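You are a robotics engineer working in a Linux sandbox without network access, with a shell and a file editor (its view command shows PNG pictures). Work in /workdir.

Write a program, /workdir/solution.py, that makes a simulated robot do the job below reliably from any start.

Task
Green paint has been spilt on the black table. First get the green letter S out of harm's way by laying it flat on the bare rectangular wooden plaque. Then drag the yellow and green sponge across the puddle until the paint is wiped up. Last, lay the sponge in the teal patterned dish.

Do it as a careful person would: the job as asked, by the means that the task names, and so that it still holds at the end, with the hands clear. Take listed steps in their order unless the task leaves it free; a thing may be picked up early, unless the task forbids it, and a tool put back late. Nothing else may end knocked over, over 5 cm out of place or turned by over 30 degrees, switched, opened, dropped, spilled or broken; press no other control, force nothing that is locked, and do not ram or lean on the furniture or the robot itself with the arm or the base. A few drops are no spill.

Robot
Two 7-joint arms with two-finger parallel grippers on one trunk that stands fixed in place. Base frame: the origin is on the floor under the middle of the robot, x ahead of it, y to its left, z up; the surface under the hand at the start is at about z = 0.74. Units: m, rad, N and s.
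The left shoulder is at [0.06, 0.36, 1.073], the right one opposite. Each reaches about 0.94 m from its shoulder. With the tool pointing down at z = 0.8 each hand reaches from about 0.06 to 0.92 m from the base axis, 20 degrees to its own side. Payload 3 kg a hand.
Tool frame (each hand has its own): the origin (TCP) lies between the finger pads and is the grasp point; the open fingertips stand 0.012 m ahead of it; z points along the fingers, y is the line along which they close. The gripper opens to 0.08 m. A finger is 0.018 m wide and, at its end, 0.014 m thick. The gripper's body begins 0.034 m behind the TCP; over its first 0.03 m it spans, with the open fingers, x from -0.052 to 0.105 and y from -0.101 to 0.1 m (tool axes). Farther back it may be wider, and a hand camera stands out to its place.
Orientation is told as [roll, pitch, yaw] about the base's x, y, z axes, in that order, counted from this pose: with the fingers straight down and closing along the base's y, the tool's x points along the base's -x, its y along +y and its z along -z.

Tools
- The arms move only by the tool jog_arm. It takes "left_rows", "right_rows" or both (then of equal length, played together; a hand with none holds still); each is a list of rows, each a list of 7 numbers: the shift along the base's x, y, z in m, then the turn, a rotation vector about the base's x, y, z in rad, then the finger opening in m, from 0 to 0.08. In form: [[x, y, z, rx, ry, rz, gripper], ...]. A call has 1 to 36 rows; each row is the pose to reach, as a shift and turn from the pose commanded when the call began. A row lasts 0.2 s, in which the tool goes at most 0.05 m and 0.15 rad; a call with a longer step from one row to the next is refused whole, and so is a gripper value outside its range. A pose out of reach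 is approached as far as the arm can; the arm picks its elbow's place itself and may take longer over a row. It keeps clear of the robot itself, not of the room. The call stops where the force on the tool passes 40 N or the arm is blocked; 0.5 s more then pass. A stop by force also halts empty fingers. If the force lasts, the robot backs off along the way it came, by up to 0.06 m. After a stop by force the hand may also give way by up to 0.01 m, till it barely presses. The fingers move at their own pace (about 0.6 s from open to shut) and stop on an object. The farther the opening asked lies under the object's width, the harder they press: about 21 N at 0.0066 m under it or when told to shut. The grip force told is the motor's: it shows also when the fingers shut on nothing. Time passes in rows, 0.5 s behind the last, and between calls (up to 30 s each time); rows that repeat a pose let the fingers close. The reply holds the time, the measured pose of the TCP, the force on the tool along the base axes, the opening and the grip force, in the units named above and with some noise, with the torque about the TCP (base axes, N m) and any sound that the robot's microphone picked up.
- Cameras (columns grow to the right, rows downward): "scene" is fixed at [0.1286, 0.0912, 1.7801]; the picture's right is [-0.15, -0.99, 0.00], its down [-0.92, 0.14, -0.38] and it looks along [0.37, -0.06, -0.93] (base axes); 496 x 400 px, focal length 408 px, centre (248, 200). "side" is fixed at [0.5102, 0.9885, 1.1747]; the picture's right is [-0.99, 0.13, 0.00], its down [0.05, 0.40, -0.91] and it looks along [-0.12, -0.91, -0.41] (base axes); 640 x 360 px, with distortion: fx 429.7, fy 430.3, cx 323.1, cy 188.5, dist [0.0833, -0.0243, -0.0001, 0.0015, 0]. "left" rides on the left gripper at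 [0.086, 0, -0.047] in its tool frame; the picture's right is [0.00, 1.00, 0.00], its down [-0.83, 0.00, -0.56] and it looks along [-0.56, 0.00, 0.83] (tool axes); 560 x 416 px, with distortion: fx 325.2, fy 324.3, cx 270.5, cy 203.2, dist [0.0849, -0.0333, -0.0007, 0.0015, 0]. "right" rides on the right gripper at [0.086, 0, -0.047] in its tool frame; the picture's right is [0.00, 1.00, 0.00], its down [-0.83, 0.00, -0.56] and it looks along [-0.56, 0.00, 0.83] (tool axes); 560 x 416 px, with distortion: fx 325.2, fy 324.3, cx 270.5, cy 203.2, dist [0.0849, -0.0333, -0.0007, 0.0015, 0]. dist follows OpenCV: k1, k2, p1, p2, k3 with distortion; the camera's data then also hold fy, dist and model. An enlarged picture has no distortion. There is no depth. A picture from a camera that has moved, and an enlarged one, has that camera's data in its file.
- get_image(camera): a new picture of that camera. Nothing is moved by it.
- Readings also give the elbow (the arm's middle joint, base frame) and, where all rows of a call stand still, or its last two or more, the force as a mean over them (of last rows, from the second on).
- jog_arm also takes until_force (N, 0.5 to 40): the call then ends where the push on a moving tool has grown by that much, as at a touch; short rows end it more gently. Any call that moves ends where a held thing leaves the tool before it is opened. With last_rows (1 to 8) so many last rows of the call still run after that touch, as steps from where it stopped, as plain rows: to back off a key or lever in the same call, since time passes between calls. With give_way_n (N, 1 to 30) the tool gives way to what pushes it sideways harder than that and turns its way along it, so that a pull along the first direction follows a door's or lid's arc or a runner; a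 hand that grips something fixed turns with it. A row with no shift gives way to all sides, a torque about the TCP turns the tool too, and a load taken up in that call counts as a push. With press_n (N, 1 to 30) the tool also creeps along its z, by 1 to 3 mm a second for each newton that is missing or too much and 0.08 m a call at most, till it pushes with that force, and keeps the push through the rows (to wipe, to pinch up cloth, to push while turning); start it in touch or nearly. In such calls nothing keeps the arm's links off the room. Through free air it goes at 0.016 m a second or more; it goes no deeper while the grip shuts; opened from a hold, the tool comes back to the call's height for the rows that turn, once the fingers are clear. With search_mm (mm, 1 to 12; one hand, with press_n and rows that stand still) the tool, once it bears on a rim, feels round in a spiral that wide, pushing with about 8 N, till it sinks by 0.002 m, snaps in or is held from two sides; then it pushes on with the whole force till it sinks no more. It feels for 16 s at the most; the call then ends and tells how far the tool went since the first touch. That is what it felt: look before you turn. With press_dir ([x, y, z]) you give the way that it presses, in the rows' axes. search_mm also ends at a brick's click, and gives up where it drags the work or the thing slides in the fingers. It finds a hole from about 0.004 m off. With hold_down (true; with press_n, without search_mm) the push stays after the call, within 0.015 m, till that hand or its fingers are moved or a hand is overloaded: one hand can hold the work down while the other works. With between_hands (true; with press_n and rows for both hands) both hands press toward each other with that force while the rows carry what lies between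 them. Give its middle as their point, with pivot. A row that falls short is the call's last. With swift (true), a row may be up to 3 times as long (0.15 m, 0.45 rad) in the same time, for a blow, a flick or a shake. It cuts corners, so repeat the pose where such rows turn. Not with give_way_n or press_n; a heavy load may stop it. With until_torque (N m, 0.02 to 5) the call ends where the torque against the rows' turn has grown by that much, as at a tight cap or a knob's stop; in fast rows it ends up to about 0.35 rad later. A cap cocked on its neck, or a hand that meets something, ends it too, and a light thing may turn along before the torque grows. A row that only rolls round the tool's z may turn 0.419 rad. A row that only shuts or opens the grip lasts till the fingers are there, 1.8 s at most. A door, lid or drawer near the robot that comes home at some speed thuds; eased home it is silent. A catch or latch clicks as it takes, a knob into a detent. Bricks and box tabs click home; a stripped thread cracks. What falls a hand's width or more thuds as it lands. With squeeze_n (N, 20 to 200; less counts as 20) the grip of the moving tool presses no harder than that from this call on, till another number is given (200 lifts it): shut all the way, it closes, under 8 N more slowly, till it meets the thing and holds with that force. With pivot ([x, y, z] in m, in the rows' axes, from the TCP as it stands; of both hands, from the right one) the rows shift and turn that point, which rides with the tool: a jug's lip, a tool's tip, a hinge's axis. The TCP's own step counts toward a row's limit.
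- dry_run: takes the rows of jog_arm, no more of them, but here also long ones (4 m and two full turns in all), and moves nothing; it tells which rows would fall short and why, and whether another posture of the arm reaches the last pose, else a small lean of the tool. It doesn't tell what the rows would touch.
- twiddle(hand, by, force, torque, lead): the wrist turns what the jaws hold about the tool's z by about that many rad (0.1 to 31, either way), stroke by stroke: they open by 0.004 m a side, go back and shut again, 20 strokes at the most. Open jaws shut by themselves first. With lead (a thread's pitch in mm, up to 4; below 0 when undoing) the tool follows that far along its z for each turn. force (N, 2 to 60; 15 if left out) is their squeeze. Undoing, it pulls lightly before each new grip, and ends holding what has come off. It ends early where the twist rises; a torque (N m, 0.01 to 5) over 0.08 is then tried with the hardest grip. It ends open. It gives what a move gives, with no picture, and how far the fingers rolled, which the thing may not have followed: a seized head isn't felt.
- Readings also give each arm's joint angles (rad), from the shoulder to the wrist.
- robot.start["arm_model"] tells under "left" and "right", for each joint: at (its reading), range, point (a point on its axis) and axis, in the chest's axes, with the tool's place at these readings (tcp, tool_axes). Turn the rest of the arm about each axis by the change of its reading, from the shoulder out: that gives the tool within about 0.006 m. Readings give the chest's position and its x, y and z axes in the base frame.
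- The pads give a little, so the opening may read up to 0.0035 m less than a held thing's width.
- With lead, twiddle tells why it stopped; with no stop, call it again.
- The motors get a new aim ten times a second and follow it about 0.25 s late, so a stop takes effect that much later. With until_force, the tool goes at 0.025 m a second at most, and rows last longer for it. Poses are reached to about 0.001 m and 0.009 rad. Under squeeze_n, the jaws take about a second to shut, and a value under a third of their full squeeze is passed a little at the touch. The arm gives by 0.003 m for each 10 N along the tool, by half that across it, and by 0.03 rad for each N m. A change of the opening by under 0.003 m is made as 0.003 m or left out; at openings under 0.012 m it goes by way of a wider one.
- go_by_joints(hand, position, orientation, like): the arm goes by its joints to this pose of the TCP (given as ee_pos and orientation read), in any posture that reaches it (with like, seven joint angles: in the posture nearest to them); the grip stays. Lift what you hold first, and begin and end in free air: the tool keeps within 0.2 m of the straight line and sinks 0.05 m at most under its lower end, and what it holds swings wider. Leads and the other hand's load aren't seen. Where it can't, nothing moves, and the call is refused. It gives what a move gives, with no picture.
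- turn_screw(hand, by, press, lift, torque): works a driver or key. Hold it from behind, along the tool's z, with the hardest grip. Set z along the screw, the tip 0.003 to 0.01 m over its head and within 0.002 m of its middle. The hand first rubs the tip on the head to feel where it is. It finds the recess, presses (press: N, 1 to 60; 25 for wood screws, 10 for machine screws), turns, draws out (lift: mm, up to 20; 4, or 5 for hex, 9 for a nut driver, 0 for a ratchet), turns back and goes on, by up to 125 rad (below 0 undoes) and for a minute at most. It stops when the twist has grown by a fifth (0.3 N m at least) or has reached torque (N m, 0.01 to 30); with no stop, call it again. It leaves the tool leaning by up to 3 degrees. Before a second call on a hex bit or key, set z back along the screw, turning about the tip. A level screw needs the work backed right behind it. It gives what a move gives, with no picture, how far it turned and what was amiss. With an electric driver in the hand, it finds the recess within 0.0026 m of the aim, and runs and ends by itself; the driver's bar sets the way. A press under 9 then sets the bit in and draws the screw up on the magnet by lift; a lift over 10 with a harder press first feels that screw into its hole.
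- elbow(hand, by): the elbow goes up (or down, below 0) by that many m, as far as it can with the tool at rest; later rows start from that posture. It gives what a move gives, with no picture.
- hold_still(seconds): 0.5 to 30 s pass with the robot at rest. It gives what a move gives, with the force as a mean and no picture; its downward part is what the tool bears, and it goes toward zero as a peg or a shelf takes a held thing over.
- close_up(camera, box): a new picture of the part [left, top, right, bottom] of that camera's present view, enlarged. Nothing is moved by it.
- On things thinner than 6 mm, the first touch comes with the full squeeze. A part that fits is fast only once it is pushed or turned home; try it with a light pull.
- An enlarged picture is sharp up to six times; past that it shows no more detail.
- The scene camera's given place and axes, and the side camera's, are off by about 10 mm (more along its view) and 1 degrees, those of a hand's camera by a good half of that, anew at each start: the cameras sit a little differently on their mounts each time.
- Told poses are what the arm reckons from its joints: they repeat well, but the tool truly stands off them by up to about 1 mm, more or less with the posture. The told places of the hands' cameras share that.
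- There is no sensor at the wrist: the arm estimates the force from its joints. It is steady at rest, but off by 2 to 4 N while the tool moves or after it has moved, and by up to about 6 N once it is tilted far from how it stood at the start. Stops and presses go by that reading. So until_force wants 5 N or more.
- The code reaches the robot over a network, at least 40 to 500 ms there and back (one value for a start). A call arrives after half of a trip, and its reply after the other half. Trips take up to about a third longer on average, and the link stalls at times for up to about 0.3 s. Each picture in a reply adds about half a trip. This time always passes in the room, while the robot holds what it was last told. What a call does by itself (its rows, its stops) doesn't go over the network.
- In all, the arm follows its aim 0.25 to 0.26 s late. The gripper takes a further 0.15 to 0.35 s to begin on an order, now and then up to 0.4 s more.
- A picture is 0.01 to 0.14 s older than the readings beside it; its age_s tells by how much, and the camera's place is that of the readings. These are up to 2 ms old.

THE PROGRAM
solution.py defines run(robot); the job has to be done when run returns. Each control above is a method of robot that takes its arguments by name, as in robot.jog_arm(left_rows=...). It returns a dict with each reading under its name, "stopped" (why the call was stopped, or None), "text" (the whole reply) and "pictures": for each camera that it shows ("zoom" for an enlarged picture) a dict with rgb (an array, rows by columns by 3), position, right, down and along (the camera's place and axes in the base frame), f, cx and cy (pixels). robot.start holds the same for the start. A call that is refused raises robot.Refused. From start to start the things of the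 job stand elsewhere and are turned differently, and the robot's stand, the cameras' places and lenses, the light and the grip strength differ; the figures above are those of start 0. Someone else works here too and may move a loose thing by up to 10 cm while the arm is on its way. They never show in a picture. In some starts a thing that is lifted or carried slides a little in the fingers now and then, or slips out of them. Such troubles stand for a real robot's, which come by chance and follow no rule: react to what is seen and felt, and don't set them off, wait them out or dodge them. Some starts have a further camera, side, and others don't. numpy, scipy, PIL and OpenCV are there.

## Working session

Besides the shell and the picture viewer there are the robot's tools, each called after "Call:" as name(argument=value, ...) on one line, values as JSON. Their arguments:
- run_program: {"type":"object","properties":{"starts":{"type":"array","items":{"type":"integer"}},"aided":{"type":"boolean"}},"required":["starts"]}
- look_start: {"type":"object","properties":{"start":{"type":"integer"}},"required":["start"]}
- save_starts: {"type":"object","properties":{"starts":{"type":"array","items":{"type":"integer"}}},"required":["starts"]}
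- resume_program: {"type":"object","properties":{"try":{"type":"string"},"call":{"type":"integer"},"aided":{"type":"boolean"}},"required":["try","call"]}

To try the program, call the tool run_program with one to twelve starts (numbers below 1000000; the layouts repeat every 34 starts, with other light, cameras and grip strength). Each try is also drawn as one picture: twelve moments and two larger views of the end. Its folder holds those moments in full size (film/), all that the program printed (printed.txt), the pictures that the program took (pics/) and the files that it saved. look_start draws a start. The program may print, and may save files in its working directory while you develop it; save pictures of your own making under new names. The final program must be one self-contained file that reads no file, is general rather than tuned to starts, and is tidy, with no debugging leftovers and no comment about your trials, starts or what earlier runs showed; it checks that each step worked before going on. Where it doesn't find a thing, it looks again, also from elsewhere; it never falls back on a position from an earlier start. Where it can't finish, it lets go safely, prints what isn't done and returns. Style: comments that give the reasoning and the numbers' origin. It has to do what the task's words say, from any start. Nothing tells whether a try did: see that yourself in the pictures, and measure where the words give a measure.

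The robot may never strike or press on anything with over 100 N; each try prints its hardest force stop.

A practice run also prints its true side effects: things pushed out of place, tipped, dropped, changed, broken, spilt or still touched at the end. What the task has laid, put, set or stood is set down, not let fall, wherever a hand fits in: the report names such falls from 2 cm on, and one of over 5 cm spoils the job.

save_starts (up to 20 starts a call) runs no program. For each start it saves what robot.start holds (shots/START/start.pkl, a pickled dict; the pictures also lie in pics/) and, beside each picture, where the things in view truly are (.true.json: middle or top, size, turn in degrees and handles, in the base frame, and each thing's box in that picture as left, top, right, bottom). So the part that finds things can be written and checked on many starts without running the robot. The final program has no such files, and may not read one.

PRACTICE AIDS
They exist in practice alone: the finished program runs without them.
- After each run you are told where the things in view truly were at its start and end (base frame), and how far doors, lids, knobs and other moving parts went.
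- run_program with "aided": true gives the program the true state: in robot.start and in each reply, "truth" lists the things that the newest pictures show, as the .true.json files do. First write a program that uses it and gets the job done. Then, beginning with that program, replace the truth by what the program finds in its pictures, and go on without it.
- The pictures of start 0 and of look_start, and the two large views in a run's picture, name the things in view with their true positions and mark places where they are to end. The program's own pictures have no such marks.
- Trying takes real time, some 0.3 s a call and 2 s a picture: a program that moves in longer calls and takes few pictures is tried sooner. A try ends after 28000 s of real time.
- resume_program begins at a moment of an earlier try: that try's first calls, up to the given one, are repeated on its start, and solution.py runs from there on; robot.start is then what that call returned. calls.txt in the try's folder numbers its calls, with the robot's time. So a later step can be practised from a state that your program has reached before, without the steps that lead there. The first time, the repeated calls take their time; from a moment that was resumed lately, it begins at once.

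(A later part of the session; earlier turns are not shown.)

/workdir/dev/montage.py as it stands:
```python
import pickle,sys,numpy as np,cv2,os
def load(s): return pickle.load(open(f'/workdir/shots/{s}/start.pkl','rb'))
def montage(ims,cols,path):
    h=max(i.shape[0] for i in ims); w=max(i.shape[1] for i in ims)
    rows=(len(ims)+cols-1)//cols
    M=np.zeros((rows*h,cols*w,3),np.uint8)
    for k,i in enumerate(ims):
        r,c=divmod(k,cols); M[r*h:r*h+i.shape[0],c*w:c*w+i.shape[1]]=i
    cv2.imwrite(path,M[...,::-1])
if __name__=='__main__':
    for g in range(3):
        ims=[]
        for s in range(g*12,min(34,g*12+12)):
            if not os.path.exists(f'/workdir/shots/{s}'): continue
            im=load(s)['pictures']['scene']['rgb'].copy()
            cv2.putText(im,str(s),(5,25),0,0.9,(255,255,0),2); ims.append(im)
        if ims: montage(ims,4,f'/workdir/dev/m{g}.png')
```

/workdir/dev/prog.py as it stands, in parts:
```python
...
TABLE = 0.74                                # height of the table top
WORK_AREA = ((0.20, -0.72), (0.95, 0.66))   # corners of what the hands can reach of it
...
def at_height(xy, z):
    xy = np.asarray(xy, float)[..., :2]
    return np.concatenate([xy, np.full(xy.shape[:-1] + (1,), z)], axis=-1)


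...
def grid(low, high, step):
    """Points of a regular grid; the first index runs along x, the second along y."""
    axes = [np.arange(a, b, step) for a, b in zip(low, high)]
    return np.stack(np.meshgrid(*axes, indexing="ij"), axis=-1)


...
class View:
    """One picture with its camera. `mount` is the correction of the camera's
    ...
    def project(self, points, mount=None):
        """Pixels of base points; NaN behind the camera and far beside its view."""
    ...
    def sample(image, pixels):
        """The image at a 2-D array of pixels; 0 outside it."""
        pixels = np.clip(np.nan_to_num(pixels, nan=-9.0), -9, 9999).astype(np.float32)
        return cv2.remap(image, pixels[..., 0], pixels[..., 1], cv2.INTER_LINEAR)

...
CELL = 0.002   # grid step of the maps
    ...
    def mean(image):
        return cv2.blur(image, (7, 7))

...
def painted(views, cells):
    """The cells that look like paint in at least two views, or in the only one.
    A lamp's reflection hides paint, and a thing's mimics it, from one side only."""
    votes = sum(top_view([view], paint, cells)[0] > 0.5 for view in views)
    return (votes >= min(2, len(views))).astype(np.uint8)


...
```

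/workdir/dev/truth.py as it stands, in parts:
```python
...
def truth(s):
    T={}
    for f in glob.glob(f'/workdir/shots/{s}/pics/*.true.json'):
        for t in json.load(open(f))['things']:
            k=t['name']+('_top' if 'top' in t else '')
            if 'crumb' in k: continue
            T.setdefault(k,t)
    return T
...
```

```bash
cd /workdir/dev; cat p4_job.py; cat hook.py
```

```text
# --------------------------------------------------------------------- job

# How a thing is held. grip: the hand's pose in its frame. wide, shut, loose:
# the openings to go down with, to hold it, and to let it go. draw: the rise
# after which the fingers may open fully. carry: the least TCP height for
# carrying. box: the room that it takes, given as in BODY.
Hold = namedtuple("Hold", "grip wide shut loose draw carry box")

HOLDS = {
    # The letter is wider than the gripper opens, so a finger goes into each of
    # its two bays (3 mm to spare) and they pinch the 0.028 spine between. It is
    # carried just over the things that stand round it, of which a tub is 0.054 high.
    LETTER: Hold(Pose(np.array([-0.003, 0.0, 0.022]), about_z(np.radians(-104))),
                 0.0355, 0.0, 0.033, 0.035, TABLE + 0.09, (0.0, 0.07, 0.08, -0.022)),
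    # The sponge is pinched across its width with about 7 N, which leaves its
    # face flat, and so high that the fingertips stay clear of table and dish.
    # Opened fully inside the dish, the fingers would wedge between its walls.
    SPONGE: Hold(Pose(np.array([0.0, 0.0, 0.026]), about_z(0.0)),
                 0.076, 0.038, 0.056, 0.008, TABLE + 0.06, (0.0, 0.047, 0.034, -0.026)),
}

SWATH = 0.037   # half the width that a stroke is counted on to clean; the sponge's is 0.046


class Job:
    def __init__(self, robot):
        self.robot = robot
        self.left, self.right = Hand(robot, "left"), Hand(robot, "right")
        self.scene = None
        self.known = {}                     # the pose at which each thing was last seen
        self.laid = set()                   # the things that were set down by hand
        self.obstacles = np.empty((0, 3))   # points of what stands on the table
        self.surveyed = None                # the place of the dish when its surroundings were mapped
        self.blocked = []                   # hand poses at which a descent met something
        self.puddle = None                  # the middle of the spill
        self.to_wipe = None                 # points of paint that the sponge has yet to pass over

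    # ---- finding things

    def overview(self):
        for hand in (self.left, self.right):
            hand.park()
        self.scene = View(self.robot.get_image(camera="scene")["pictures"]["scene"], np.zeros(6))
        return [self.scene]

    def look_around(self, hand, pose, step):
        """Views all round, from turning the hand on the spot."""
        views, middle = [], pose.yaw - hand.twist(pose)
        for twist in np.arange(-2.4, 2.41, step) * (1 if hand.twist(pose) < 0 else -1):
            turned = Pose(pose.place, about_z(middle + twist))
            if hand.load:
                self.carry(hand, turned, pose.place[2])
            else:
                hand.travel(turned)
            views.append(hand.look())
        return views

    def outlooks(self, hand):
        """Sets of views to look for something in, the cheapest first."""
        if self.scene:
            yield [self.scene]
        yield self.overview()
        for y in (0.0, 0.35 * hand.sign):
            yield self.look_around(hand, Pose.flat([0.55, y], TABLE + 0.33, 0.0), 1.2)

    def find(self, hand, thing):
        """Measure the thing's pose with the empty hand, wherever it lies now."""
        def guesses():
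            if thing in self.known:
                yield self.known[thing].place
            for views in self.outlooks(hand):
                found = detect(thing, views)
                if found:
                    yield found.pose.place

        for place in guesses():
            found = self.measure(hand, thing, place)
            if found and found.support > 0.6 and found.extent > 0.4:
                hand.calibrated = True
                self.known[thing] = found.pose
                return found.pose
        raise Setback(f"the {thing.name} was not found")

    def measure(self, hand, thing, place):
        """Fit the thing to views from two sides; from three, to calibrate the camera."""
        lowest = TABLE + (0.28 if thing is DISH else 0.16)   # from where it just fills the view
        sides = [(0.10, 0.4), (0.05, -0.5), (0.0, -1.4)] if not hand.calibrated else [(0.08, 0.2), (0.03, -1.2)]
        views = []
        for rise, turn in sides:
            hand.travel(hand.vantage(at_height(place, TABLE), lowest + rise, turn * hand.sign))
            views.append(hand.look())
            if thing is PLAQUE and LETTER in self.known:
                views[-1].block(views[-1].silhouette(LETTER, self.known[LETTER]), 3)
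            found = detect(thing, views[-1:], around(place, 0.25))
            if found is None:
                return None
            place = found.pose.place
        if hand.calibrated:
            return detect_anyhow(thing, views, around(place, 0.14))
        return calibrate(thing, found.pose, views)

    def still_there(self, thing, view):
        """Whether the view shows the thing where it was last seen."""
        found = fit(thing, self.known[thing], [view], reaches=(0.006, 0.003, 0.002))
        return found.support > 0.4 and found.pose.agrees(self.known[thing], 0.005, 0.07)

    def survey(self, hand, centre):
        """Add what stands under and ahead of the hand at this pose to the map."""
        views = []
        for offset in ([0.03, 0.0, 0.0], [-0.03, 0.05, 0.0], [-0.03, -0.05, 0.0]):
            hand.travel(Pose(centre.to_base(offset), centre.turn))
            views.append(hand.look())
            views[-1].block(views[-1].rated(sponge_colours) > 0.5, 6)   # the sponge won't stay
        self.obstacles = np.vstack([self.obstacles, standing_points(views, centre.to_base([0.15, 0.0, 0.0]))])

    # ---- moving things

    def roomiest(self, hand, poses, costs):
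        """Of the hand's poses, the one that best combines room round the gripper
        (15 mm is plenty) with a low cost, which is given in m of room."""
        def worth(option):
            pose, cost = option
            tried = any(pose.agrees(other, 0.015, 0.15) for other in self.blocked)
            return min(gap(self.obstacles, pose, BODY), 0.015) - cost - 0.02 * tried

        options = [(pose, cost) for pose, cost in zip(poses, costs) if hand.reaches(pose)]
        if not options:
            raise Setback(f"the {hand.side} hand does not reach there")
        return max(options, key=worth)[0]

    def pick(self, hand, thing):
        hold, pose = HOLDS[thing], self.known[thing]
        grips = [hold.grip, half_turned(hold.grip)]
        options = [pose.then(grip) for grip in grips]
        choice = self.roomiest(hand, options, [0.001 * abs(hand.twist(option)) for option in options])
        grip = grips[choice is options[1]]
        hand.opening = hold.wide
        # Two looks on the way down: someone may just be moving the thing.
        for rise, go in ((0.06, hand.travel), (0.033, hand.move)):
            go(pose.then(grip.raised(rise)))
            if not self.still_there(thing, hand.look()):
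                raise Setback(f"the {thing.name} has moved")
        goal = pose.then(grip)
        # The force reading drifts, so only a touch that is felt twice counts.
        if hand.feel(goal, 8) > 0.003 and hand.feel(goal, 8) > 0.005:
            self.blocked.append(goal)
            raise Setback(f"the fingers met something on their way round the {thing.name}")
        hand.set_fingers(hold.shut)
        if not hand.holding:
            raise Setback(f"the fingers closed without the {thing.name}")
        hand.load, hand.grip, hand.taken_at = thing, grip, goal
        self.laid.discard(thing)
        hand.move(hand.aim.at(max(hold.carry, goal.place[2] + 0.03)), step=0.015)

    def carry(self, hand, goal, lowest=TABLE):
        """Bring the load over the goal, as low as the map allows: should it
        slip, it then has not far to fall."""
        hold = HOLDS[hand.load]
        path, height = hand.line(hand.aim, goal, 0.02), max(lowest, hold.carry)
        while height < TRAVEL and min(gap(self.obstacles, p.at(height), BODY + [hold.box]) for p in path) < 0.008:
            height += 0.01
        level = max(height, hand.aim.place[2])
        hand.move(hand.aim.at(level), goal.at(level), goal.at(height), step=0.025)

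    def touch_down(self, hand, goal):
        """Lower the load till it bears. It may have slid 0.02 down in the fingers, or 0.01 up."""
        floor = goal.raised(-0.012)
        short = hand.feel(floor)
        if short > 0.016:   # higher than expected, so maybe just drift of the force reading
            short = hand.feel(floor)
        if short > 0.032:
            self.blocked.append(goal)
            raise Setback(f"something is in the way of the {hand.load.name}")
        if short < 0.0015:
            raise Setback(f"there is nothing under the {hand.load.name}")

    @staticmethod
    def release(hand):
        hold, hand.load = HOLDS[hand.load], None
        hand.set_fingers(max(hold.loose, hand.width + 0.005))
        hand.move(hand.aim.raised(hold.draw), step=0.008)
        hand.set_fingers(0.08)
        hand.move(hand.aim.raised(0.04), step=0.015)

    def place_on(self, hand, support):
        """The hand's pose that lays its load along the support. In the dish the
        sponge can lie off the middle and a little askew, to make room for the gripper."""
        if support is PLAQUE:
            lies = [(Pose.flat([0.0, 0.0], PLAQUE.height, 0.0), 0.0)]
        else:
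            lies = [(Pose.flat([x, 0.0], DISH_FLOOR, yaw), 0.1 * abs(x) + 0.025 * abs(yaw))
                    for x in np.linspace(-0.042, 0.042, 13) for yaw in np.linspace(-0.24, 0.24, 7)]
        lies += [(half_turned(lie), cost) for lie, cost in lies]
        poses = [self.known[support].then(lie).then(hand.grip) for lie, _ in lies]
        return self.roomiest(hand, poses, [cost + 0.0005 * abs(hand.twist(pose))
                                           for pose, (_, cost) in zip(poses, lies)])

    def lay(self, hand, support):
        """Lay the load on the support, after seeing that this is still in its place."""
        thing, goal = hand.load, self.place_on(hand, support)
        # The load leaves the camera a mere strip of view. From this far along
        # the hand's x, the strip shows the ends of the support.
        peek = 0.03 if support is PLAQUE else -0.04
        self.carry(hand, Pose(goal.to_base([peek, 0.0, 0.0]), goal.turn))
        there = self.still_there(support, hand.look())
        if there:
            self.carry(hand, goal)
            hand.feel(goal.raised(0.028))
            there = self.still_there(support, hand.look())
        if not there:
            views = self.look_around(hand, goal.at(TABLE + 0.11), 0.48)
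            found = detect(support, views, around(goal.place, 0.3))
            if found and found.support > 0.5:
                self.known[support] = found.pose
            raise Setback(f"the {support.name} has moved")
        self.touch_down(hand, goal)
        self.known[thing] = hand.pose.then(hand.grip.inverse())
        self.release(hand)
        self.laid.add(thing)

    def fetch(self, hand, thing):
        if not hand.load:
            self.find(hand, thing)
            self.pick(hand, thing)

    # ---- wiping

    def paint_views(self, place):
        """The left hand's views of a place from three sides."""
        views = []
        for turn in (0.7, -0.1, -0.9):
            self.left.travel(self.left.vantage(place, TABLE + 0.27, turn))
            views.append(self.left.look())
        return views

    def find_puddle(self):
        """Measure the puddle, and map what stands round it."""
        for views in self.outlooks(self.left):
            rough = puddle_in(views, at_height(grid(*WORK_AREA, CELL), TABLE))
            if rough is None:
                continue
            place = rough.mean(axis=0)
            points = puddle_in(self.paint_views(place), table_around(place, 0.16))
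            if points is not None:
                middle = points.mean(axis=0)
                self.survey(self.left, self.left.vantage(middle, TABLE + 0.32, 0.0))
                # Glints on the wet paint pass for things that stand there.
                self.obstacles = self.obstacles[cKDTree(points[:, :2]).query(self.obstacles[:, :2])[0] > 0.004]
                self.left.park()
                self.puddle, self.to_wipe = middle, points
                return
        raise Setback("the puddle was not found")

    def paint_left(self):
        """Points of the paint that is still on the table."""
        away = self.known[DISH].place - self.puddle
        self.carry(self.right, Pose(self.puddle + 0.25 * away / np.linalg.norm(away), self.right.aim.turn))
        views = self.paint_views(self.puddle)
        self.left.park()
        for view in views:   # the other letters have patterns of much the same green
            standing = np.zeros(view.usable.shape, np.uint8)
            for pixel in np.clip(np.nan_to_num(view.project(self.obstacles), nan=-99), -99, 9999):
                cv2.circle(standing, (int(pixel[0]), int(pixel[1])), 4, 1, -1)
            view.block(standing, 2)
        cells = table_around(self.puddle, 0.17)
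        return cells[(painted(views, cells) > 0) & (np.linalg.norm(cells - self.puddle, axis=-1) < 0.17)]

    def plan_stroke(self, points):
        """The stroke that passes over most of the points and touches nothing:
        its first and last pose and which points it covers, or None.

        It runs along the line that the fingers close on, so that a finger pushes
        the sponge, and if there is room, from dry table to dry table."""
        hand, hold, options = self.right, HOLDS[SPONGE], []
        for yaw in np.radians(np.arange(0, 360, 15)):
            frame = Pose.flat(points.mean(axis=0), TABLE + hold.grip.place[2], yaw)
            across, along = frame.from_base(points)[:, :2].T
            for lane in np.arange(across.min() - SWATH, across.max() + SWATH, 0.005):
                covered = np.abs(across - lane) < SWATH
                if not covered.any():
                    continue
                gain = covered.sum() * (1 - 3 * abs(across[covered].mean() - lane) - np.ptp(along[covered]))
                # The sponge reaches 0.032 ahead of the TCP; a shorter lead is a poorer stroke.
                for lead, worth in ((0.04, 1.0), (0.02, 0.4), (0.0, 0.2)):
                    ends = [frame.to_base([lane, y, 0.0])
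                            for y in (along[covered].min() - lead, along[covered].max() + lead)]
                    options.append((gain * worth - 0.01 * abs(hand.twist(frame)), ends, frame.turn, covered))
        near = self.obstacles[np.linalg.norm(self.obstacles - self.puddle, axis=1) < 0.4]
        for _, ends, turn, covered in sorted(options, key=lambda option: -option[0]):
            # Paint is pushed away from the robot, since the table's edge is on its side.
            first, last = (Pose(end, turn) for end in sorted(ends, key=lambda end: end[0]))
            middle, sweep = Pose(np.mean(ends, axis=0), turn), np.linalg.norm(ends[1] - ends[0]) / 2
            if hand.reaches(first) and hand.reaches(last) and gap(near, middle, BODY + [hold.box], sweep) > 0.004:
                return first, last, covered
        return None

    def stroke(self, first, last):
        """Drag the sponge there and back, pressed down with 6 N, at 0.03 m/s."""
        hand = self.right
        self.carry(hand, first)
        self.touch_down(hand, first)
        back = Pose(first.place + 0.04 * (last.place - first.place) / np.linalg.norm(last.place - first.place), first.turn)
        for goal in (last, back):
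            stopped = hand.follow(hand.line(hand.aim, goal.at(hand.aim.place[2]), 0.006), press_n=6)
            if stopped:
                raise Setback(f"a stroke ended early: {stopped}")
        hand.move(hand.aim.at(HOLDS[SPONGE].carry), step=0.015)

    # ---- the three steps; each does what is due, and tells whether it has seen the result

    def letter_on_plaque(self):
        hand = self.left
        if not hand.load:
            letter, plaque = self.find(hand, LETTER), self.find(hand, PLAQUE)
            x, y, z = plaque.from_base(letter.place)
            if (LETTER in self.laid and letter.tilt < 0.04 and abs(z - PLAQUE.height) < 0.004
                    and np.hypot(x, y) < 0.015 and abs(wrap(letter.yaw - plaque.yaw, np.pi)) < 0.25):
                hand.park()
                return True
            self.pick(hand, LETTER)
        self.lay(hand, PLAQUE)
        return False

    def paint_wiped(self):
        hand = self.right
        if self.puddle is None:
            self.find_puddle()
        if self.surveyed is None:
            self.find_dish()
        self.fetch(hand, SPONGE)
        while len(self.to_wipe):
            plan = self.plan_stroke(self.to_wipe)
            if plan is None:
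                break
            first, last, covered = plan
            self.stroke(first, last)
            self.to_wipe = self.to_wipe[~covered]
        self.to_wipe = self.paint_left()
        print(f"paint left: {len(self.to_wipe) * CELL ** 2 * 1e4:.1f} cm2")
        return len(self.to_wipe) * CELL ** 2 < 0.005 ** 2

    def find_dish(self):
        hand = self.right
        place = self.find(hand, DISH).place
        # From this high the rim of a crate beside the dish is well in view.
        self.survey(hand, Pose.flat(place, TABLE + 0.43, hand.bearing(place)))
        self.surveyed = place

    def sponge_in_dish(self):
        hand = self.right
        if not hand.load:
            dish, sponge = self.find(hand, DISH), self.find(hand, SPONGE)
            x, y, z = dish.from_base(sponge.place)
            if SPONGE in self.laid and abs(x) < 0.055 and abs(y) < 0.015 and z < 0.014 and sponge.tilt < 0.2:
                hand.park()
                return True
            self.pick(hand, SPONGE)
        self.lay(hand, DISH)
        return False

    # ---- keeping at it

    def recover(self, hand):
        """Get the hand clear, straight up, from wherever a setback left it."""
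        if hand.load:
            hand.move(hand.aim.at(max(hand.aim.place[2], HOLDS[hand.load].carry)), step=0.015)
            return
        hand.follow(hand.line(hand.aim, hand.aim.at(max(hand.aim.place[2], TABLE + 0.1)), 0.015))
        hand.set_fingers(0.08)

    def persist(self, step, tries):
        for _ in range(tries):
            try:
                for hand in (self.left, self.right):
                    if hand.aim.place[2] < TABLE + 0.1:
                        self.recover(hand)
                if step():
                    return True
            except (Setback, self.robot.Refused) as setback:
                print(setback)
        return False

    def withdraw(self):
        """Put back whatever is still held, and take the hands out of the way."""
        for hand in (self.left, self.right):
            if hand.load:
                self.carry(hand, hand.taken_at)
                self.touch_down(hand, hand.taken_at)
                self.release(hand)
            hand.park()
        return True


def run(robot):
    job = Job(robot)
    steps = [("the letter S is not on the plaque", job.letter_on_plaque),
             ("the paint is not all wiped up", job.paint_wiped),
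             ("the sponge is not in the dish", job.sponge_in_dish)]
    undone = [failure for failure, step in steps if not job.persist(step, 8)]
    job.persist(job.withdraw, 3)
    print("Not done: " + "; ".join(undone) if undone else "Done.")


# ---- development hook: detailed log into a file
import time as _time
_log = open("dev_log.txt", "w")
def _p(*a):
    print(*a, file=_log, flush=True)
def _fmt(x):
    if isinstance(x, Pose):
        return "P(%.4f %.4f %.4f y%.1f t%.1f)" % (*x.place, np.degrees(x.yaw), np.degrees(x.tilt))
    if isinstance(x, Fit):
        return "Fit(%s s%.2f e%.2f)" % (_fmt(x.pose), x.support, x.extent)
    if isinstance(x, Thing): return x.name
    if isinstance(x, Hand): return x.side
    if isinstance(x, np.ndarray): return str(np.round(x, 4)) if x.size < 7 else "arr%s" % (x.shape,)
    if isinstance(x, (tuple, list)): return "[" + ", ".join(map(_fmt, x)) + "]" if len(x) < 5 else "list%d" % len(x)
    if isinstance(x, (float, np.floating)): return "%.4f" % x
    if isinstance(x, (View, Job)): return "."
    return str(x)
def _trace(cls, name):
    f = cls.__dict__[name]
    static = isinstance(f, staticmethod)
    f = f.__func__ if static else f
    def g(*a, **k):
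        try:
            r = f(*a, **k)
        except Setback as e:
            _p("  ", name, *map(_fmt, a), "RAISED", e); raise
        _p("  ", name, *map(_fmt, a), "->", _fmt(r)); return r
    setattr(cls, name, staticmethod(g) if static else g)
for _n in ("measure", "pick", "roomiest", "touch_down", "release", "plan_stroke", "paint_left", "find_puddle", "lay"):
    _trace(Job, _n)
_trace(Hand, "feel")
_still = Job.still_there
def _still2(self, thing, view):
    r = _still(self, thing, view)
    _p("   still_there", thing.name, r, _fmt(fit(thing, self.known[thing], [view], reaches=(0.006, 0.003, 0.002))))
    return r
Job.still_there = _still2
class _Spy:
    def __init__(s, r):
        s.r = r; s.start = r.start; s.Refused = r.Refused; s.n = 0; s.T = {}
    def jog_arm(s, **k):
        s.n += 1; r = s.r.jog_arm(**k); h = "left" if "left_rows" in k else "right"
        _p(s.n, "t%.1f" % r["t"], h, len(k[h + "_rows"]), {a: b for a, b in k.items() if "rows" not in a} or "", r[h + "_ee_pos"], r[h + "_orientation"],
           "F", r[h + "_wrist_force"], r[h + "_gripper_width"], r[h + "_gripper_force"], (r["stopped"] or "")[:90])
        return r
    def get_image(s, **k):
        s.n += 1; r = s.r.get_image(**k); _p(s.n, "picture", k["camera"])
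        for t in r.get("truth", []):
            if "centre" in t and t["name"] in ("daisy letter", "bare plaque", "sponge", "patterned dish"):
                v = (t["centre"], t.get("yaw"), t.get("tilt"))
                if s.T.get(t["name"]) != v: _p("      TRUTH", t["name"], *v)
                s.T[t["name"]] = v
        return r
_run = run
def run(robot):
    import pickle
    jobs = []
    init = Job.__init__
    def init2(self, r): init(self, r); jobs.append(self)
    Job.__init__ = init2
    try:
        _run(_Spy(robot))
    finally:
        j = jobs[0]
        pickle.dump(dict(obstacles=j.obstacles, left=j.left.mount, right=j.right.mount, puddle=j.puddle), open("state.pkl", "wb"))
        _p("mounts", np.round(j.left.mount * 1000, 1), np.round(j.right.mount * 1000, 1), "cpu", _time.process_time())
```

```bash
cd /workdir/dev; cat t_held.py; cat t7.py; cat base.py; cat showlog.py; ls ../runs; ls ../runs/006_start12; nproc
```

```text
import sys,pickle; sys.path.insert(0,'/workdir/dev')
from prog import *
from t_scene import tyaw
from t_hand import tr
from montage import montage
class R:
    def __init__(s,r): s.r=r; s.start=pickle.load(open('/workdir/shots/0/start.pkl','rb'))
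    def get_image(s,camera): return s.r
ims=[]
for s in range(1,13):
    L=pickle.load(open(f'/workdir/runs/006_start{s}/log.pkl','rb'))
    Rr=[r for r in L if 'right' in r['pictures']]; out=[]
    for r,side,th,ld,name in ((L[8],'left',PLAQUE,LETTER,'bare plaque'),(L[9],'left',PLAQUE,LETTER,'bare plaque'),(Rr[8],'right',DISH,SPONGE,'patterned dish')):
        h=Hand(R(r),side); h.load=ld; h.reading=r['state']; v=h.look(); t=tr(r,name)
        if t is None: out.append('none'); continue
        f=fit(th,Pose.flat(t['centre'],TABLE,tyaw(t)),[v]); out.append('s%.2f e%.2f'%(f.support,f.extent))
        ims.append(cv2.resize((v.picture['rgb']*(.35+.65*v.usable[...,None])).astype(np.uint8),(280,208)))
    print(s,out)
montage(ims,6,'/workdir/dev/a.png')
for s in range(34):
    d=pickle.load(open(f'/workdir/shots/{s}/start.pkl','rb'))
    from truth import truth
    p=puddle_in([View(d['pictures']['scene'],np.zeros(6))],at_height(grid(*WORK_AREA,CELL),TABLE))
    print(None if p is None else (np.round(p.mean(0)[:2]-truth(s)['stencilled serif letter']['centre'][:2],3).tolist(),len(p)),end=' ')
import sys,pickle,glob,time; sys.path.insert(0,'/workdir/dev')
from t_hand import *
def hv(r,mount,opening=.08):
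    p=list(r['pictures'].values())[0]; v=View(p,mount)
    rows,cols=np.indices(v.usable.shape)
    v.usable[(rows>p['cy']+.28*p['f'])&(np.abs(cols-p['cx'])>(opening/2-.012)/.092*p['f'])]=0; return v
def load(s):
    L=pickle.load(open(f'/workdir/runs/007_start{s}/log.pkl','rb')); m={'left':np.zeros(6),'right':np.zeros(6)}
    G={}
    for r in L[1:]:
        side=list(r['pictures'])[0]; G.setdefault(r['tag'],[]).append((hv(r,m[side]),r))
    return L,m,G
def cal(th,G,name,m):
    V=[v for v,r in G[name]]; d=detect(th,V[1:2]); best=None
    for flip in ((0,np.pi) if th is LETTER else (0,)):
        m[:]=0; f=calib(th,Pose(d.pose.place,about_z(flip)*d.pose.turn),V,m)
        if best is None or f.support>best[0].support: best=(f,m.copy())
    m[:]=best[1]; return best[0]
S=(1,3,6,8,10,13,19,20,29)
if __name__=='__main__':
  for s in S:
    L,m,G=load(s)
    f=cal(LETTER,G,'daisy letter',m['left']); print(s,'S',e2(f,tr(G['daisy letter'][0][1],'daisy letter'),LETTER),np.round(m['left']*1000,1))
    t=tr(G['patterned dish'][0][1],'patterned dish')
    print('   dish det',*[e2(detect(DISH,[v]),t,DISH) for v,r in G['patterned dish']])
    f=cal(DISH,G,'patterned dish',m['right']); print('   dish',e2(f,t,DISH),np.round(m['right']*1000,1))
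    print('   sponge',*[e2(detect(SPONGE,[v]),tr(r,'sponge'),SPONGE) for v,r in G['sponge']])
    f=detect(SPONGE,[v for v,r in G['sponge']]); g=fit(SPONGE,f.pose,[v for v,r in G['sponge']],free=True)
    print('   hover',*[e2(fit(SPONGE,f.pose,[v],reaches=(.006,.003,.002)),tr(r,'sponge'),SPONGE) for v,r in G['hover']],'free z %.4f tilt %.1f'%(g.pose.place[2],np.degrees(g.pose.tilt)))
import numpy as np, pickle, time
from scipy.spatial.transform import Rotation as Rot
class B:
    def __init__(s,robot):
        s.r=robot; s.last=robot.start; s.grip={'left':.08,'right':.08}; s.log=[]
        s.cmd={h:s.pose(h) for h in s.grip}
    def pose(s,h):
        return np.array(s.last[h+'_ee_pos']),Rot.from_euler('xyz',s.last[h+'_orientation'])
    def go(s,h,p,yaw,step=.04,hold=0,tag='',**kw):
        p0,r0=s.cmd[h]; r1=Rot.from_euler('z',yaw); d=np.array(p)-p0; rv=(r1*r0.inv()).as_rotvec()
        n=int(max(np.linalg.norm(d)/step,np.linalg.norm(rv)/.13))+1
        rows=[[*map(float,d*k/n),*map(float,rv*k/n),s.grip[h]] for k in range(1,n+1)]
        rows+=[rows[-1]]*hold
        s.last=r=s.r.jog_arm(**{h+'_rows':rows},**kw)
        s.cmd[h]=s.pose(h) if r['stopped'] or 'press_n' in kw else (np.array(p,float),r1)
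        print(tag,r['t'],h,np.round(p,4),r[h+'_ee_pos'],r[h+'_orientation'],'F',r[h+'_wrist_force'],r[h+'_ft_torque'],r[h+'_gripper_width'],r[h+'_gripper_force'],r['stopped'],[k for k in r if k not in s.r.start])
    def pic(s,c):
        r=s.r.get_image(camera=c); r['state']=s.last; s.log.append(r); return r
import pickle,sys,glob
sys.path.insert(0,'/workdir/dev')
from montage import *
d=sys.argv[1]; a=int(sys.argv[2]) if len(sys.argv)>2 else 0; b=int(sys.argv[3]) if len(sys.argv)>3 else 999
fs=[f for f in sorted(glob.glob(d+'/pics/*.png')) if a<=int(f.split('/')[-1][:3])<=b]
if len(sys.argv)>4: fs=[f for f in fs if any(k in f for k in sys.argv[4].split(','))]
ims=[]
for f in fs:
    im=cv2.imread(f)[...,::-1].copy(); im=cv2.resize(im,None,fx=440/im.shape[1],fy=440/im.shape[1],interpolation=cv2.INTER_AREA)
    cv2.putText(im,f.split('/')[-1][:-4],(5,20),0,0.6,(255,255,0),2); ims.append(im)
print(len(ims)); montage(ims[:16],4,'/workdir/dev/a.png')
if len(ims)>16: montage(ims[16:32],4,'/workdir/dev/b.png')
003_start0
004_start0
005_start0
006_start1
006_start10
006_start11
006_start12
006_start2
006_start3
006_start4
006_start5
006_start6
006_start7
006_start8
006_start9
007_start1
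007_start10
007_start13
007_start19
007_start20
007_start29
007_start3
007_start6
007_start8
calls.txt
film
film.png
log.pkl
pics
printed.txt
solution.py
2
```

```bash
cd /workdir/dev; cat > t_x.py <<'E'
import sys,pickle; sys.path.insert(0,'/workdir/dev')
from prog import *
from montage import montage
ims=[]
for s in (12,10,3):
    L=pickle.load(open(f'/workdir/runs/006_start{s}/log.pkl','rb'))
    r=L[8]; v=View(r['pictures']['left'],np.zeros(6))
    print(s,v.dark,'green',np.round(v.green[300:400:30,200:360:50],2),'warm',np.round(v.warm[300:400:30,200:360:50],2), v.picture['rgb'][330,280])
    ims+= [v.picture['rgb'], np.repeat((np.clip(v.green*3,0,1)*255).astype(np.uint8)[...,None],3,2), np.repeat((np.clip(v.warm+.5,0,1)*255).astype(np.uint8)[...,None],3,2)]
montage(ims,3,'/workdir/dev/a.png')
E
python t_x.py
```

```text
12 135.40110778808594 green [[0.   0.14 0.14 0.15]
 [0.25 0.15 0.15 0.15]
 [0.14 0.14 0.14 0.14]
 [0.14 0.14 0.14 0.14]] warm [[ 0.07 -0.57 -0.56 -0.57]
 [-0.61 -0.56 -0.56 -0.57]
 [-0.58 -0.57 -0.56 -0.56]
 [-0.58 -0.57 -0.57 -0.56]] [132 204 177]
10 67.24020385742188 green [[ 0.02  0.27  0.27  0.26]
 [ 0.04  0.27  0.28  0.28]
 [ 0.03  0.28  0.26  0.26]
 [-0.    0.27  0.27  0.18]] warm [[ 0.53 -0.13 -0.13 -0.13]
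 [ 0.07 -0.13 -0.14 -0.14]
 [ 0.01 -0.16 -0.16 -0.15]
 [-0.03 -0.17 -0.17 -0.16]] [128 190 160]
3 52.19502639770508 green [[0.05 0.28 0.28 0.28]
 [0.04 0.28 0.27 0.28]
 [0.04 0.29 0.29 0.06]
 [0.01 0.28 0.28 0.09]] warm [[ 0.44 -0.16 -0.15 -0.14]
 [ 0.07 -0.17 -0.17 -0.16]
 [-0.02 -0.18 -0.19 -0.02]
 [-0.02 -0.21 -0.23 -0.09]] [120 172 135]
```

View /workdir/dev/a.png

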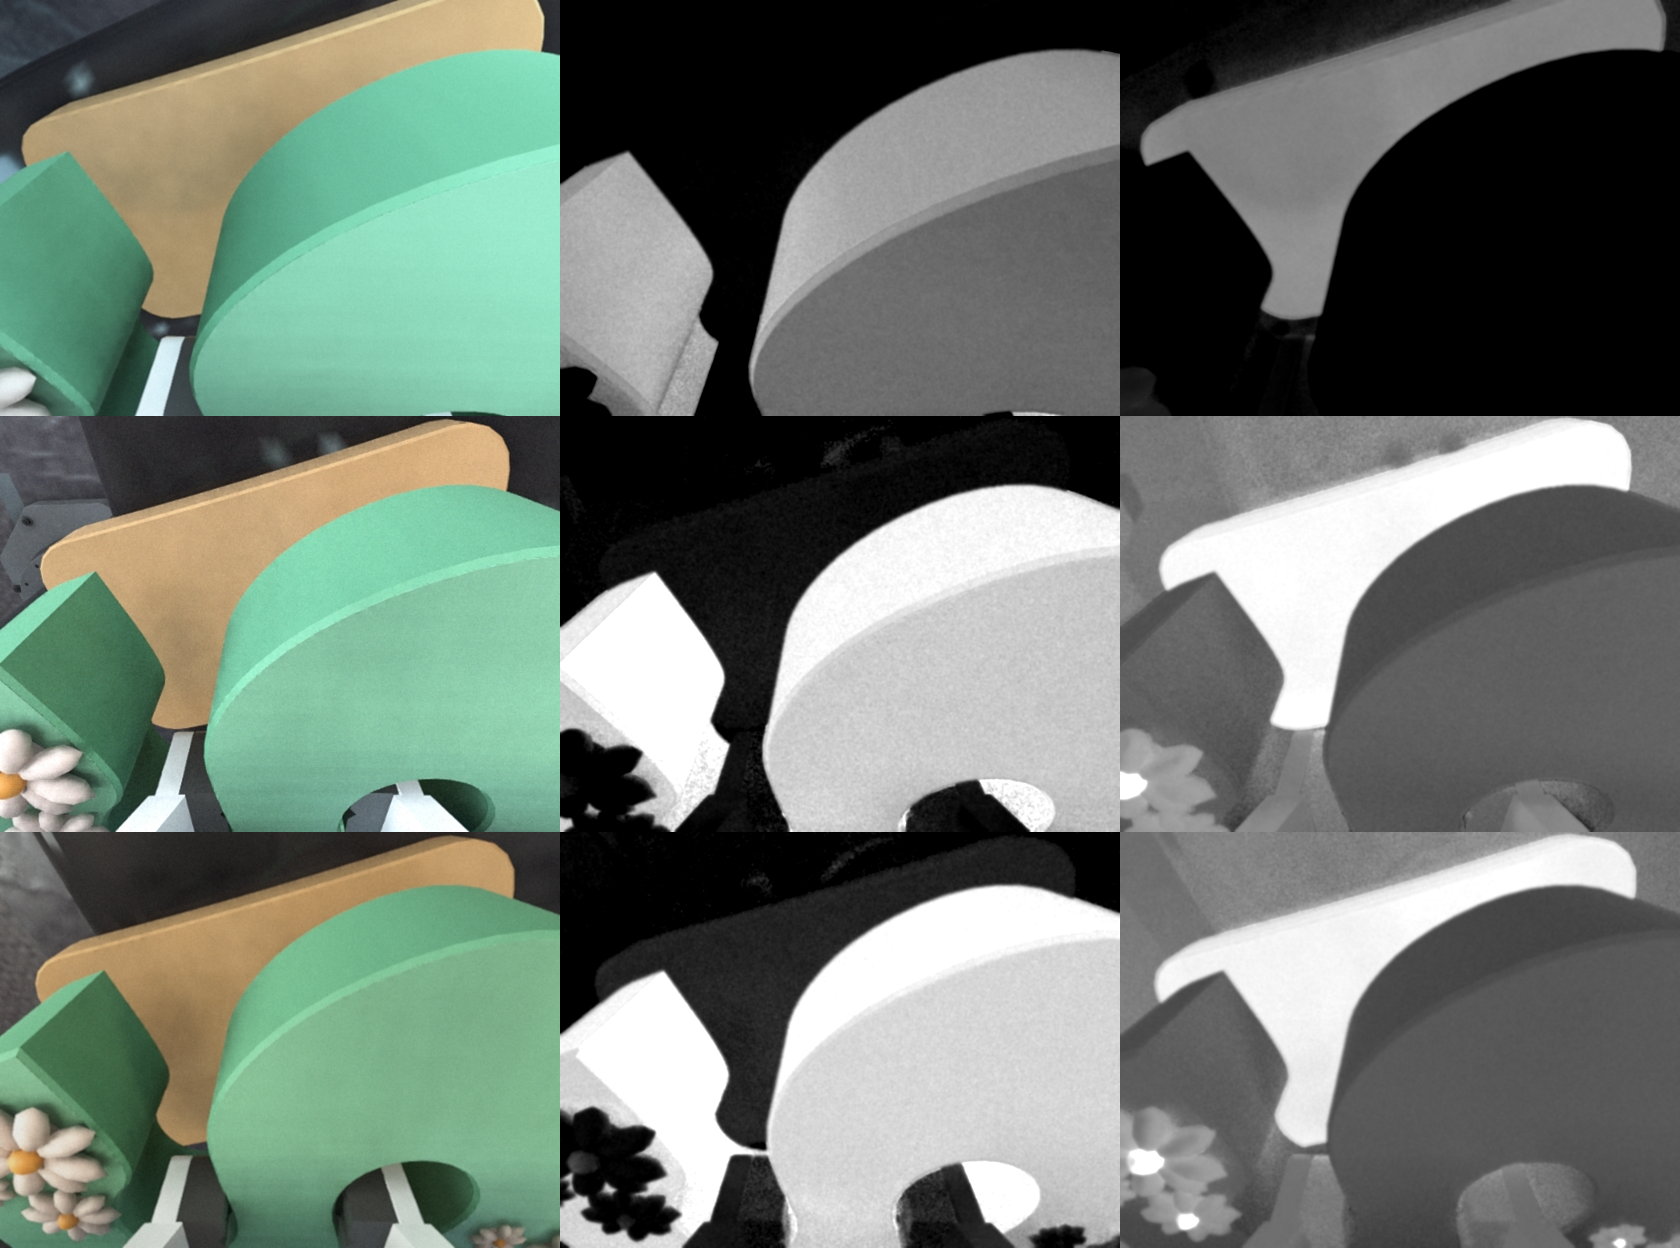

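```bash
cd /workdir/dev; cat > t_x.py <<'E'
import sys,pickle; sys.path.insert(0,'/workdir/dev')
from prog import *
def grey(p):
    rgb = cv2.GaussianBlur(p["rgb"].astype(np.float32), (0, 0), 0.8)
    high, low = rgb.max(axis=2), rgb.min(axis=2)
    greenish = rgb[..., 1] - rgb.mean(axis=2) > 0.07 * (high + 12)
    dull = (high < np.percentile(high, 60)) & (high - low < 0.35 * high + 3) & ~greenish
    g=np.median(rgb[dull], axis=0) + 1
    return '%d(%.2f %.2f)'%(g.mean(),g[0]/g[1],g[2]/g[1])
for s in (12,10,3,5,7):
    L=pickle.load(open(f'/workdir/runs/006_start{s}/log.pkl','rb'))
    st=pickle.load(open(f'/workdir/shots/{s}/start.pkl','rb'))
    for side in ('left','right'):
        print(s,side,grey(st['pictures'][side]),'|',*[grey(r['pictures'][side]) for r in L if side in r['pictures']])
E
python t_x.py
```

```text
12 left 53(0.93 1.07) | 47(0.93 1.08) 41(0.92 1.08) 46(0.93 1.08) 48(0.93 1.06) 38(0.93 1.04) 34(0.92 1.04) 41(0.94 1.08) 135(1.11 0.76) 73(1.07 0.92) 54(0.93 1.08)
12 right 59(0.98 1.05) | 66(0.98 1.06) 59(0.98 1.05) 58(0.98 1.05) 49(0.96 1.09) 62(0.97 1.07) 49(0.98 1.05) 61(0.99 1.05) 65(0.99 1.06) 57(0.95 1.05) 101(0.92 1.07)
10 left 47(1.00 1.05) | 43(0.99 1.05) 43(0.99 1.05) 40(1.00 1.06) 42(0.99 1.04) 37(1.00 1.01) 31(0.99 1.02) 35(0.99 1.04) 67(0.97 1.02) 53(0.99 0.95) 51(0.99 1.04)
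10 right 55(1.04 1.04) | 58(1.04 1.04) 50(1.03 1.02) 48(1.03 1.03) 50(1.01 1.05) 47(1.02 1.05) 48(1.04 1.03) 73(0.99 1.06) 51(1.01 1.05) 51(1.00 1.06) 82(0.99 1.02)
3 left 45(1.02 0.99) | 43(1.02 0.99) 37(1.01 1.00) 37(1.02 1.00) 38(1.03 0.99) 39(1.04 0.95) 33(1.04 0.93) 32(1.03 0.97) 52(1.03 0.96) 48(1.07 0.94) 46(0.99 1.00)
3 right 47(1.05 1.00) | 53(1.05 0.98) 56(1.04 1.00) 46(1.03 1.01) 42(1.04 1.00) 47(1.05 1.02) 49(1.06 0.99) 72(1.03 1.07) 70(1.02 1.07) 72(1.03 1.06) 76(0.88 0.96)
5 left 51(1.05 1.00) | 47(1.05 1.00) 43(1.04 1.01) 42(1.05 1.01) 43(1.04 1.00) 34(1.05 0.99) 32(1.05 0.96) 40(1.04 0.99) 51(1.05 1.01) 49(1.07 1.01) 53(1.06 1.02)
5 right 66(1.04 1.02) | 57(1.07 1.00) 60(1.05 1.00) 59(1.04 0.99) 58(1.05 0.99) 54(1.04 0.99) 67(1.06 1.01) 59(1.05 1.03) 59(1.05 1.03) 58(1.06 1.02) 97(0.85 1.01)
7 left 52(1.04 1.04) | 45(1.05 1.04) 48(1.04 1.05) 45(1.05 1.05) 42(1.04 1.05) 40(1.05 1.03) 33(1.05 1.01) 43(1.04 1.04) 67(1.04 1.06) 63(1.05 1.06) 57(1.05 1.05)
7 right 52(1.00 1.05) | 62(1.01 1.03) 56(1.01 1.04) 51(1.00 1.04) 44(1.00 1.05) 57(1.00 1.05) 47(1.01 1.04) 72(0.98 1.11) 56(0.98 1.04) 45(0.98 1.06) 83(0.97 1.06)
```

```bash
cd /workdir/dev; cat > t_x.py <<'E'
import sys,pickle; sys.path.insert(0,'/workdir/dev')
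from prog import *
from truth import truth
cells=at_height(grid(*WORK_AREA,CELL),TABLE)
for s in range(34):
    d=pickle.load(open(f'/workdir/shots/{s}/start.pkl','rb'))
    v=View(d['pictures']['scene'],np.zeros(6))
    patches = cv2.morphologyEx(painted([v], cells), cv2.MORPH_OPEN, np.ones((5, 5), np.uint8))
    n,lab,st,ce=cv2.connectedComponentsWithStats(patches)
    px=v.project(cells); G,W,B=[v.sample(a,px) for a in (v.green,v.warm,v.bright)]
    out=[]
    for k in np.argsort(-st[1:,4])[:4]+1:
        if st[k,4]<200: continue
        m=lab==k
        out.append('%s n%d g%.2f w%.2f b%.1f sd%.2f'%(np.round(cells[m].mean(0)[:2]-truth(s)['stencilled serif letter']['centre'][:2],2),m.sum(),np.median(G[m]),np.median(W[m]),np.median(B[m])/v.dark,B[m].std()/B[m].mean()))
    print(s,' | '.join(out))
E
python t_x.py
```

```text
0 [-0.05 -0.11] n2633 g0.17 w0.16 b1.9 sd0.20 | [0.36 0.19] n983 g0.14 w0.08 b1.6 sd0.31 | [-0.03 -0.01] n223 g0.12 w0.07 b2.8 sd0.31 | [-0.04  0.03] n211 g0.12 w0.07 b2.9 sd0.18
1 [ 0.26 -0.7 ] n3692 g0.10 w0.02 b1.4 sd0.13 | [-0.03 -0.13] n2693 g0.17 w0.14 b2.1 sd0.21 | [0.36 0.17] n661 g0.11 w0.08 b2.0 sd0.33 | [0.17 0.26] n267 g0.12 w0.05 b3.3 sd0.13
2 [-0.05 -0.15] n1437 g0.17 w0.10 b2.1 sd0.19 | [ 0.19 -0.76] n1002 g0.10 w0.04 b1.1 sd0.17 | [0.36 0.17] n731 g0.12 w0.07 b2.1 sd0.32
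3 [-0.05 -0.11] n2731 g0.18 w0.12 b2.4 sd0.20
4 [-0.03 -0.13] n2578 g0.17 w0.12 b2.5 sd0.20
5 [-0.03 -0.13] n2548 g0.17 w0.11 b2.6 sd0.18 | [0.34 0.18] n384 g0.15 w0.06 b1.9 sd0.28
6 [-0.05 -0.12] n2601 g0.17 w0.10 b2.3 sd0.19 | [0.32 0.17] n286 g0.14 w0.06 b1.7 sd0.29 | [ 0.32 -0.66] n229 g0.10 w0.02 b1.6 sd0.09
7 [-0.04 -0.12] n2558 g0.19 w0.14 b2.3 sd0.20 | [ 0.1  -0.67] n593 g0.11 w0.06 b1.3 sd0.08
8 [ 0.24 -0.66] n8743 g0.11 w0.04 b1.5 sd0.16 | [-0.04 -0.13] n2697 g0.18 w0.14 b2.4 sd0.20 | [0.07 0.31] n502 g0.12 w0.07 b3.4 sd0.14
9 [-0.04 -0.12] n2708 g0.17 w0.12 b2.3 sd0.19
10 [-0.04 -0.13] n2627 g0.16 w0.11 b2.4 sd0.19 | [ 0.13 -0.67] n1732 g0.10 w0.04 b1.2 sd0.15
11 [-0.03 -0.14] n2594 g0.18 w0.12 b2.6 sd0.20
12 [-0.05 -0.14] n2670 g0.15 w0.12 b2.2 sd0.19 | [ 0.35 -0.67] n943 g0.10 w0.02 b1.6 sd0.06
13 [-0.02 -0.13] n2276 g0.16 w0.16 b2.4 sd0.18
14 [-0.03 -0.14] n2656 g0.17 w0.15 b2.4 sd0.18
15 [-0.07 -0.14] n2379 g0.19 w0.09 b2.4 sd0.20 | [0.33 0.17] n992 g0.11 w0.08 b3.2 sd0.26
16 [-0.02 -0.13] n2490 g0.16 w0.12 b2.4 sd0.17 | [ 0.17 -0.69] n2327 g0.10 w0.03 b1.5 sd0.14
17 [ 0.35 -0.6 ] n4557 g0.10 w0.02 b1.6 sd0.05 | [-0.05 -0.13] n2773 g0.17 w0.14 b1.9 sd0.21 | [0.35 0.18] n894 g0.10 w0.08 b2.5 sd0.23 | [0.15 0.3 ] n893 g0.10 w0.04 b3.1 sd0.12
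18 [-0.04 -0.13] n2631 g0.17 w0.14 b2.3 sd0.18 | [ 0.38 -0.06] n222 g0.12 w0.04 b3.4 sd0.10
19 [-0.05 -0.13] n2720 g0.17 w0.12 b2.2 sd0.20 | [0.37 0.19] n1030 g0.10 w0.06 b2.1 sd0.27
20 [ 0.25 -0.72] n5377 g0.11 w0.02 b1.5 sd0.14 | [-0.02 -0.15] n1332 g0.17 w0.12 b2.2 sd0.23 | [0.36 0.18] n703 g0.12 w0.08 b2.5 sd0.30
21 [ 0.32 -0.66] n3762 g0.09 w0.03 b1.4 sd0.07 | [-0.03 -0.14] n2722 g0.16 w0.13 b2.0 sd0.21 | [0.37 0.16] n678 g0.12 w0.05 b1.5 sd0.35 | [ 0.03 -0.02] n217 g0.10 w0.05 b2.8 sd0.07
22 [-0.03 -0.14] n2082 g0.17 w0.15 b2.4 sd0.17
23 [-0.05 -0.11] n2636 g0.16 w0.14 b2.4 sd0.19
24 [-0.02 -0.14] n2781 g0.17 w0.15 b2.5 sd0.18
25 [-0.05 -0.14] n2675 g0.18 w0.10 b2.4 sd0.20 | [ 0.11 -0.7 ] n738 g0.10 w0.03 b1.5 sd0.08
26 [-0.04 -0.15] n2442 g0.17 w0.13 b2.3 sd0.18 | [ 0.18 -0.74] n695 g0.09 w0.04 b1.3 sd0.10 | [0.37 0.17] n357 g0.09 w0.12 b2.8 sd0.01 | [ 0.12 -0.64] n264 g0.09 w0.04 b1.2 sd0.08
27 [-0.04 -0.12] n2645 g0.17 w0.10 b2.3 sd0.20 | [0.36 0.2 ] n720 g0.11 w0.06 b2.1 sd0.26
28 [ 0.   -0.15] n1901 g0.17 w0.13 b2.0 sd0.16 | [ 0.25 -0.8 ] n1010 g0.10 w0.02 b1.1 sd0.15 | [ 0.31 -0.75] n219 g0.11 w0.01 b1.3 sd0.05
29 [ 0.22 -0.72] n3843 g0.10 w0.04 b1.4 sd0.17 | [-0.04 -0.12] n2617 g0.18 w0.13 b2.3 sd0.20
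30 [ 0.26 -0.67] n5836 g0.10 w0.03 b1.7 sd0.13 | [-0.03 -0.13] n1908 g0.17 w0.14 b2.3 sd0.21 | [0.35 0.18] n748 g0.10 w0.08 b2.2 sd0.32
31 [-0.05 -0.12] n2666 g0.17 w0.09 b2.4 sd0.19 | [ 0.13 -0.66] n504 g0.10 w0.04 b1.3 sd0.09
32 [-0.01 -0.14] n2683 g0.17 w0.15 b2.2 sd0.20 | [ 0.16 -0.67] n386 g0.09 w0.08 b1.2 sd0.08
33 [-0.01 -0.12] n2247 g0.17 w0.15 b2.3 sd0.18
```

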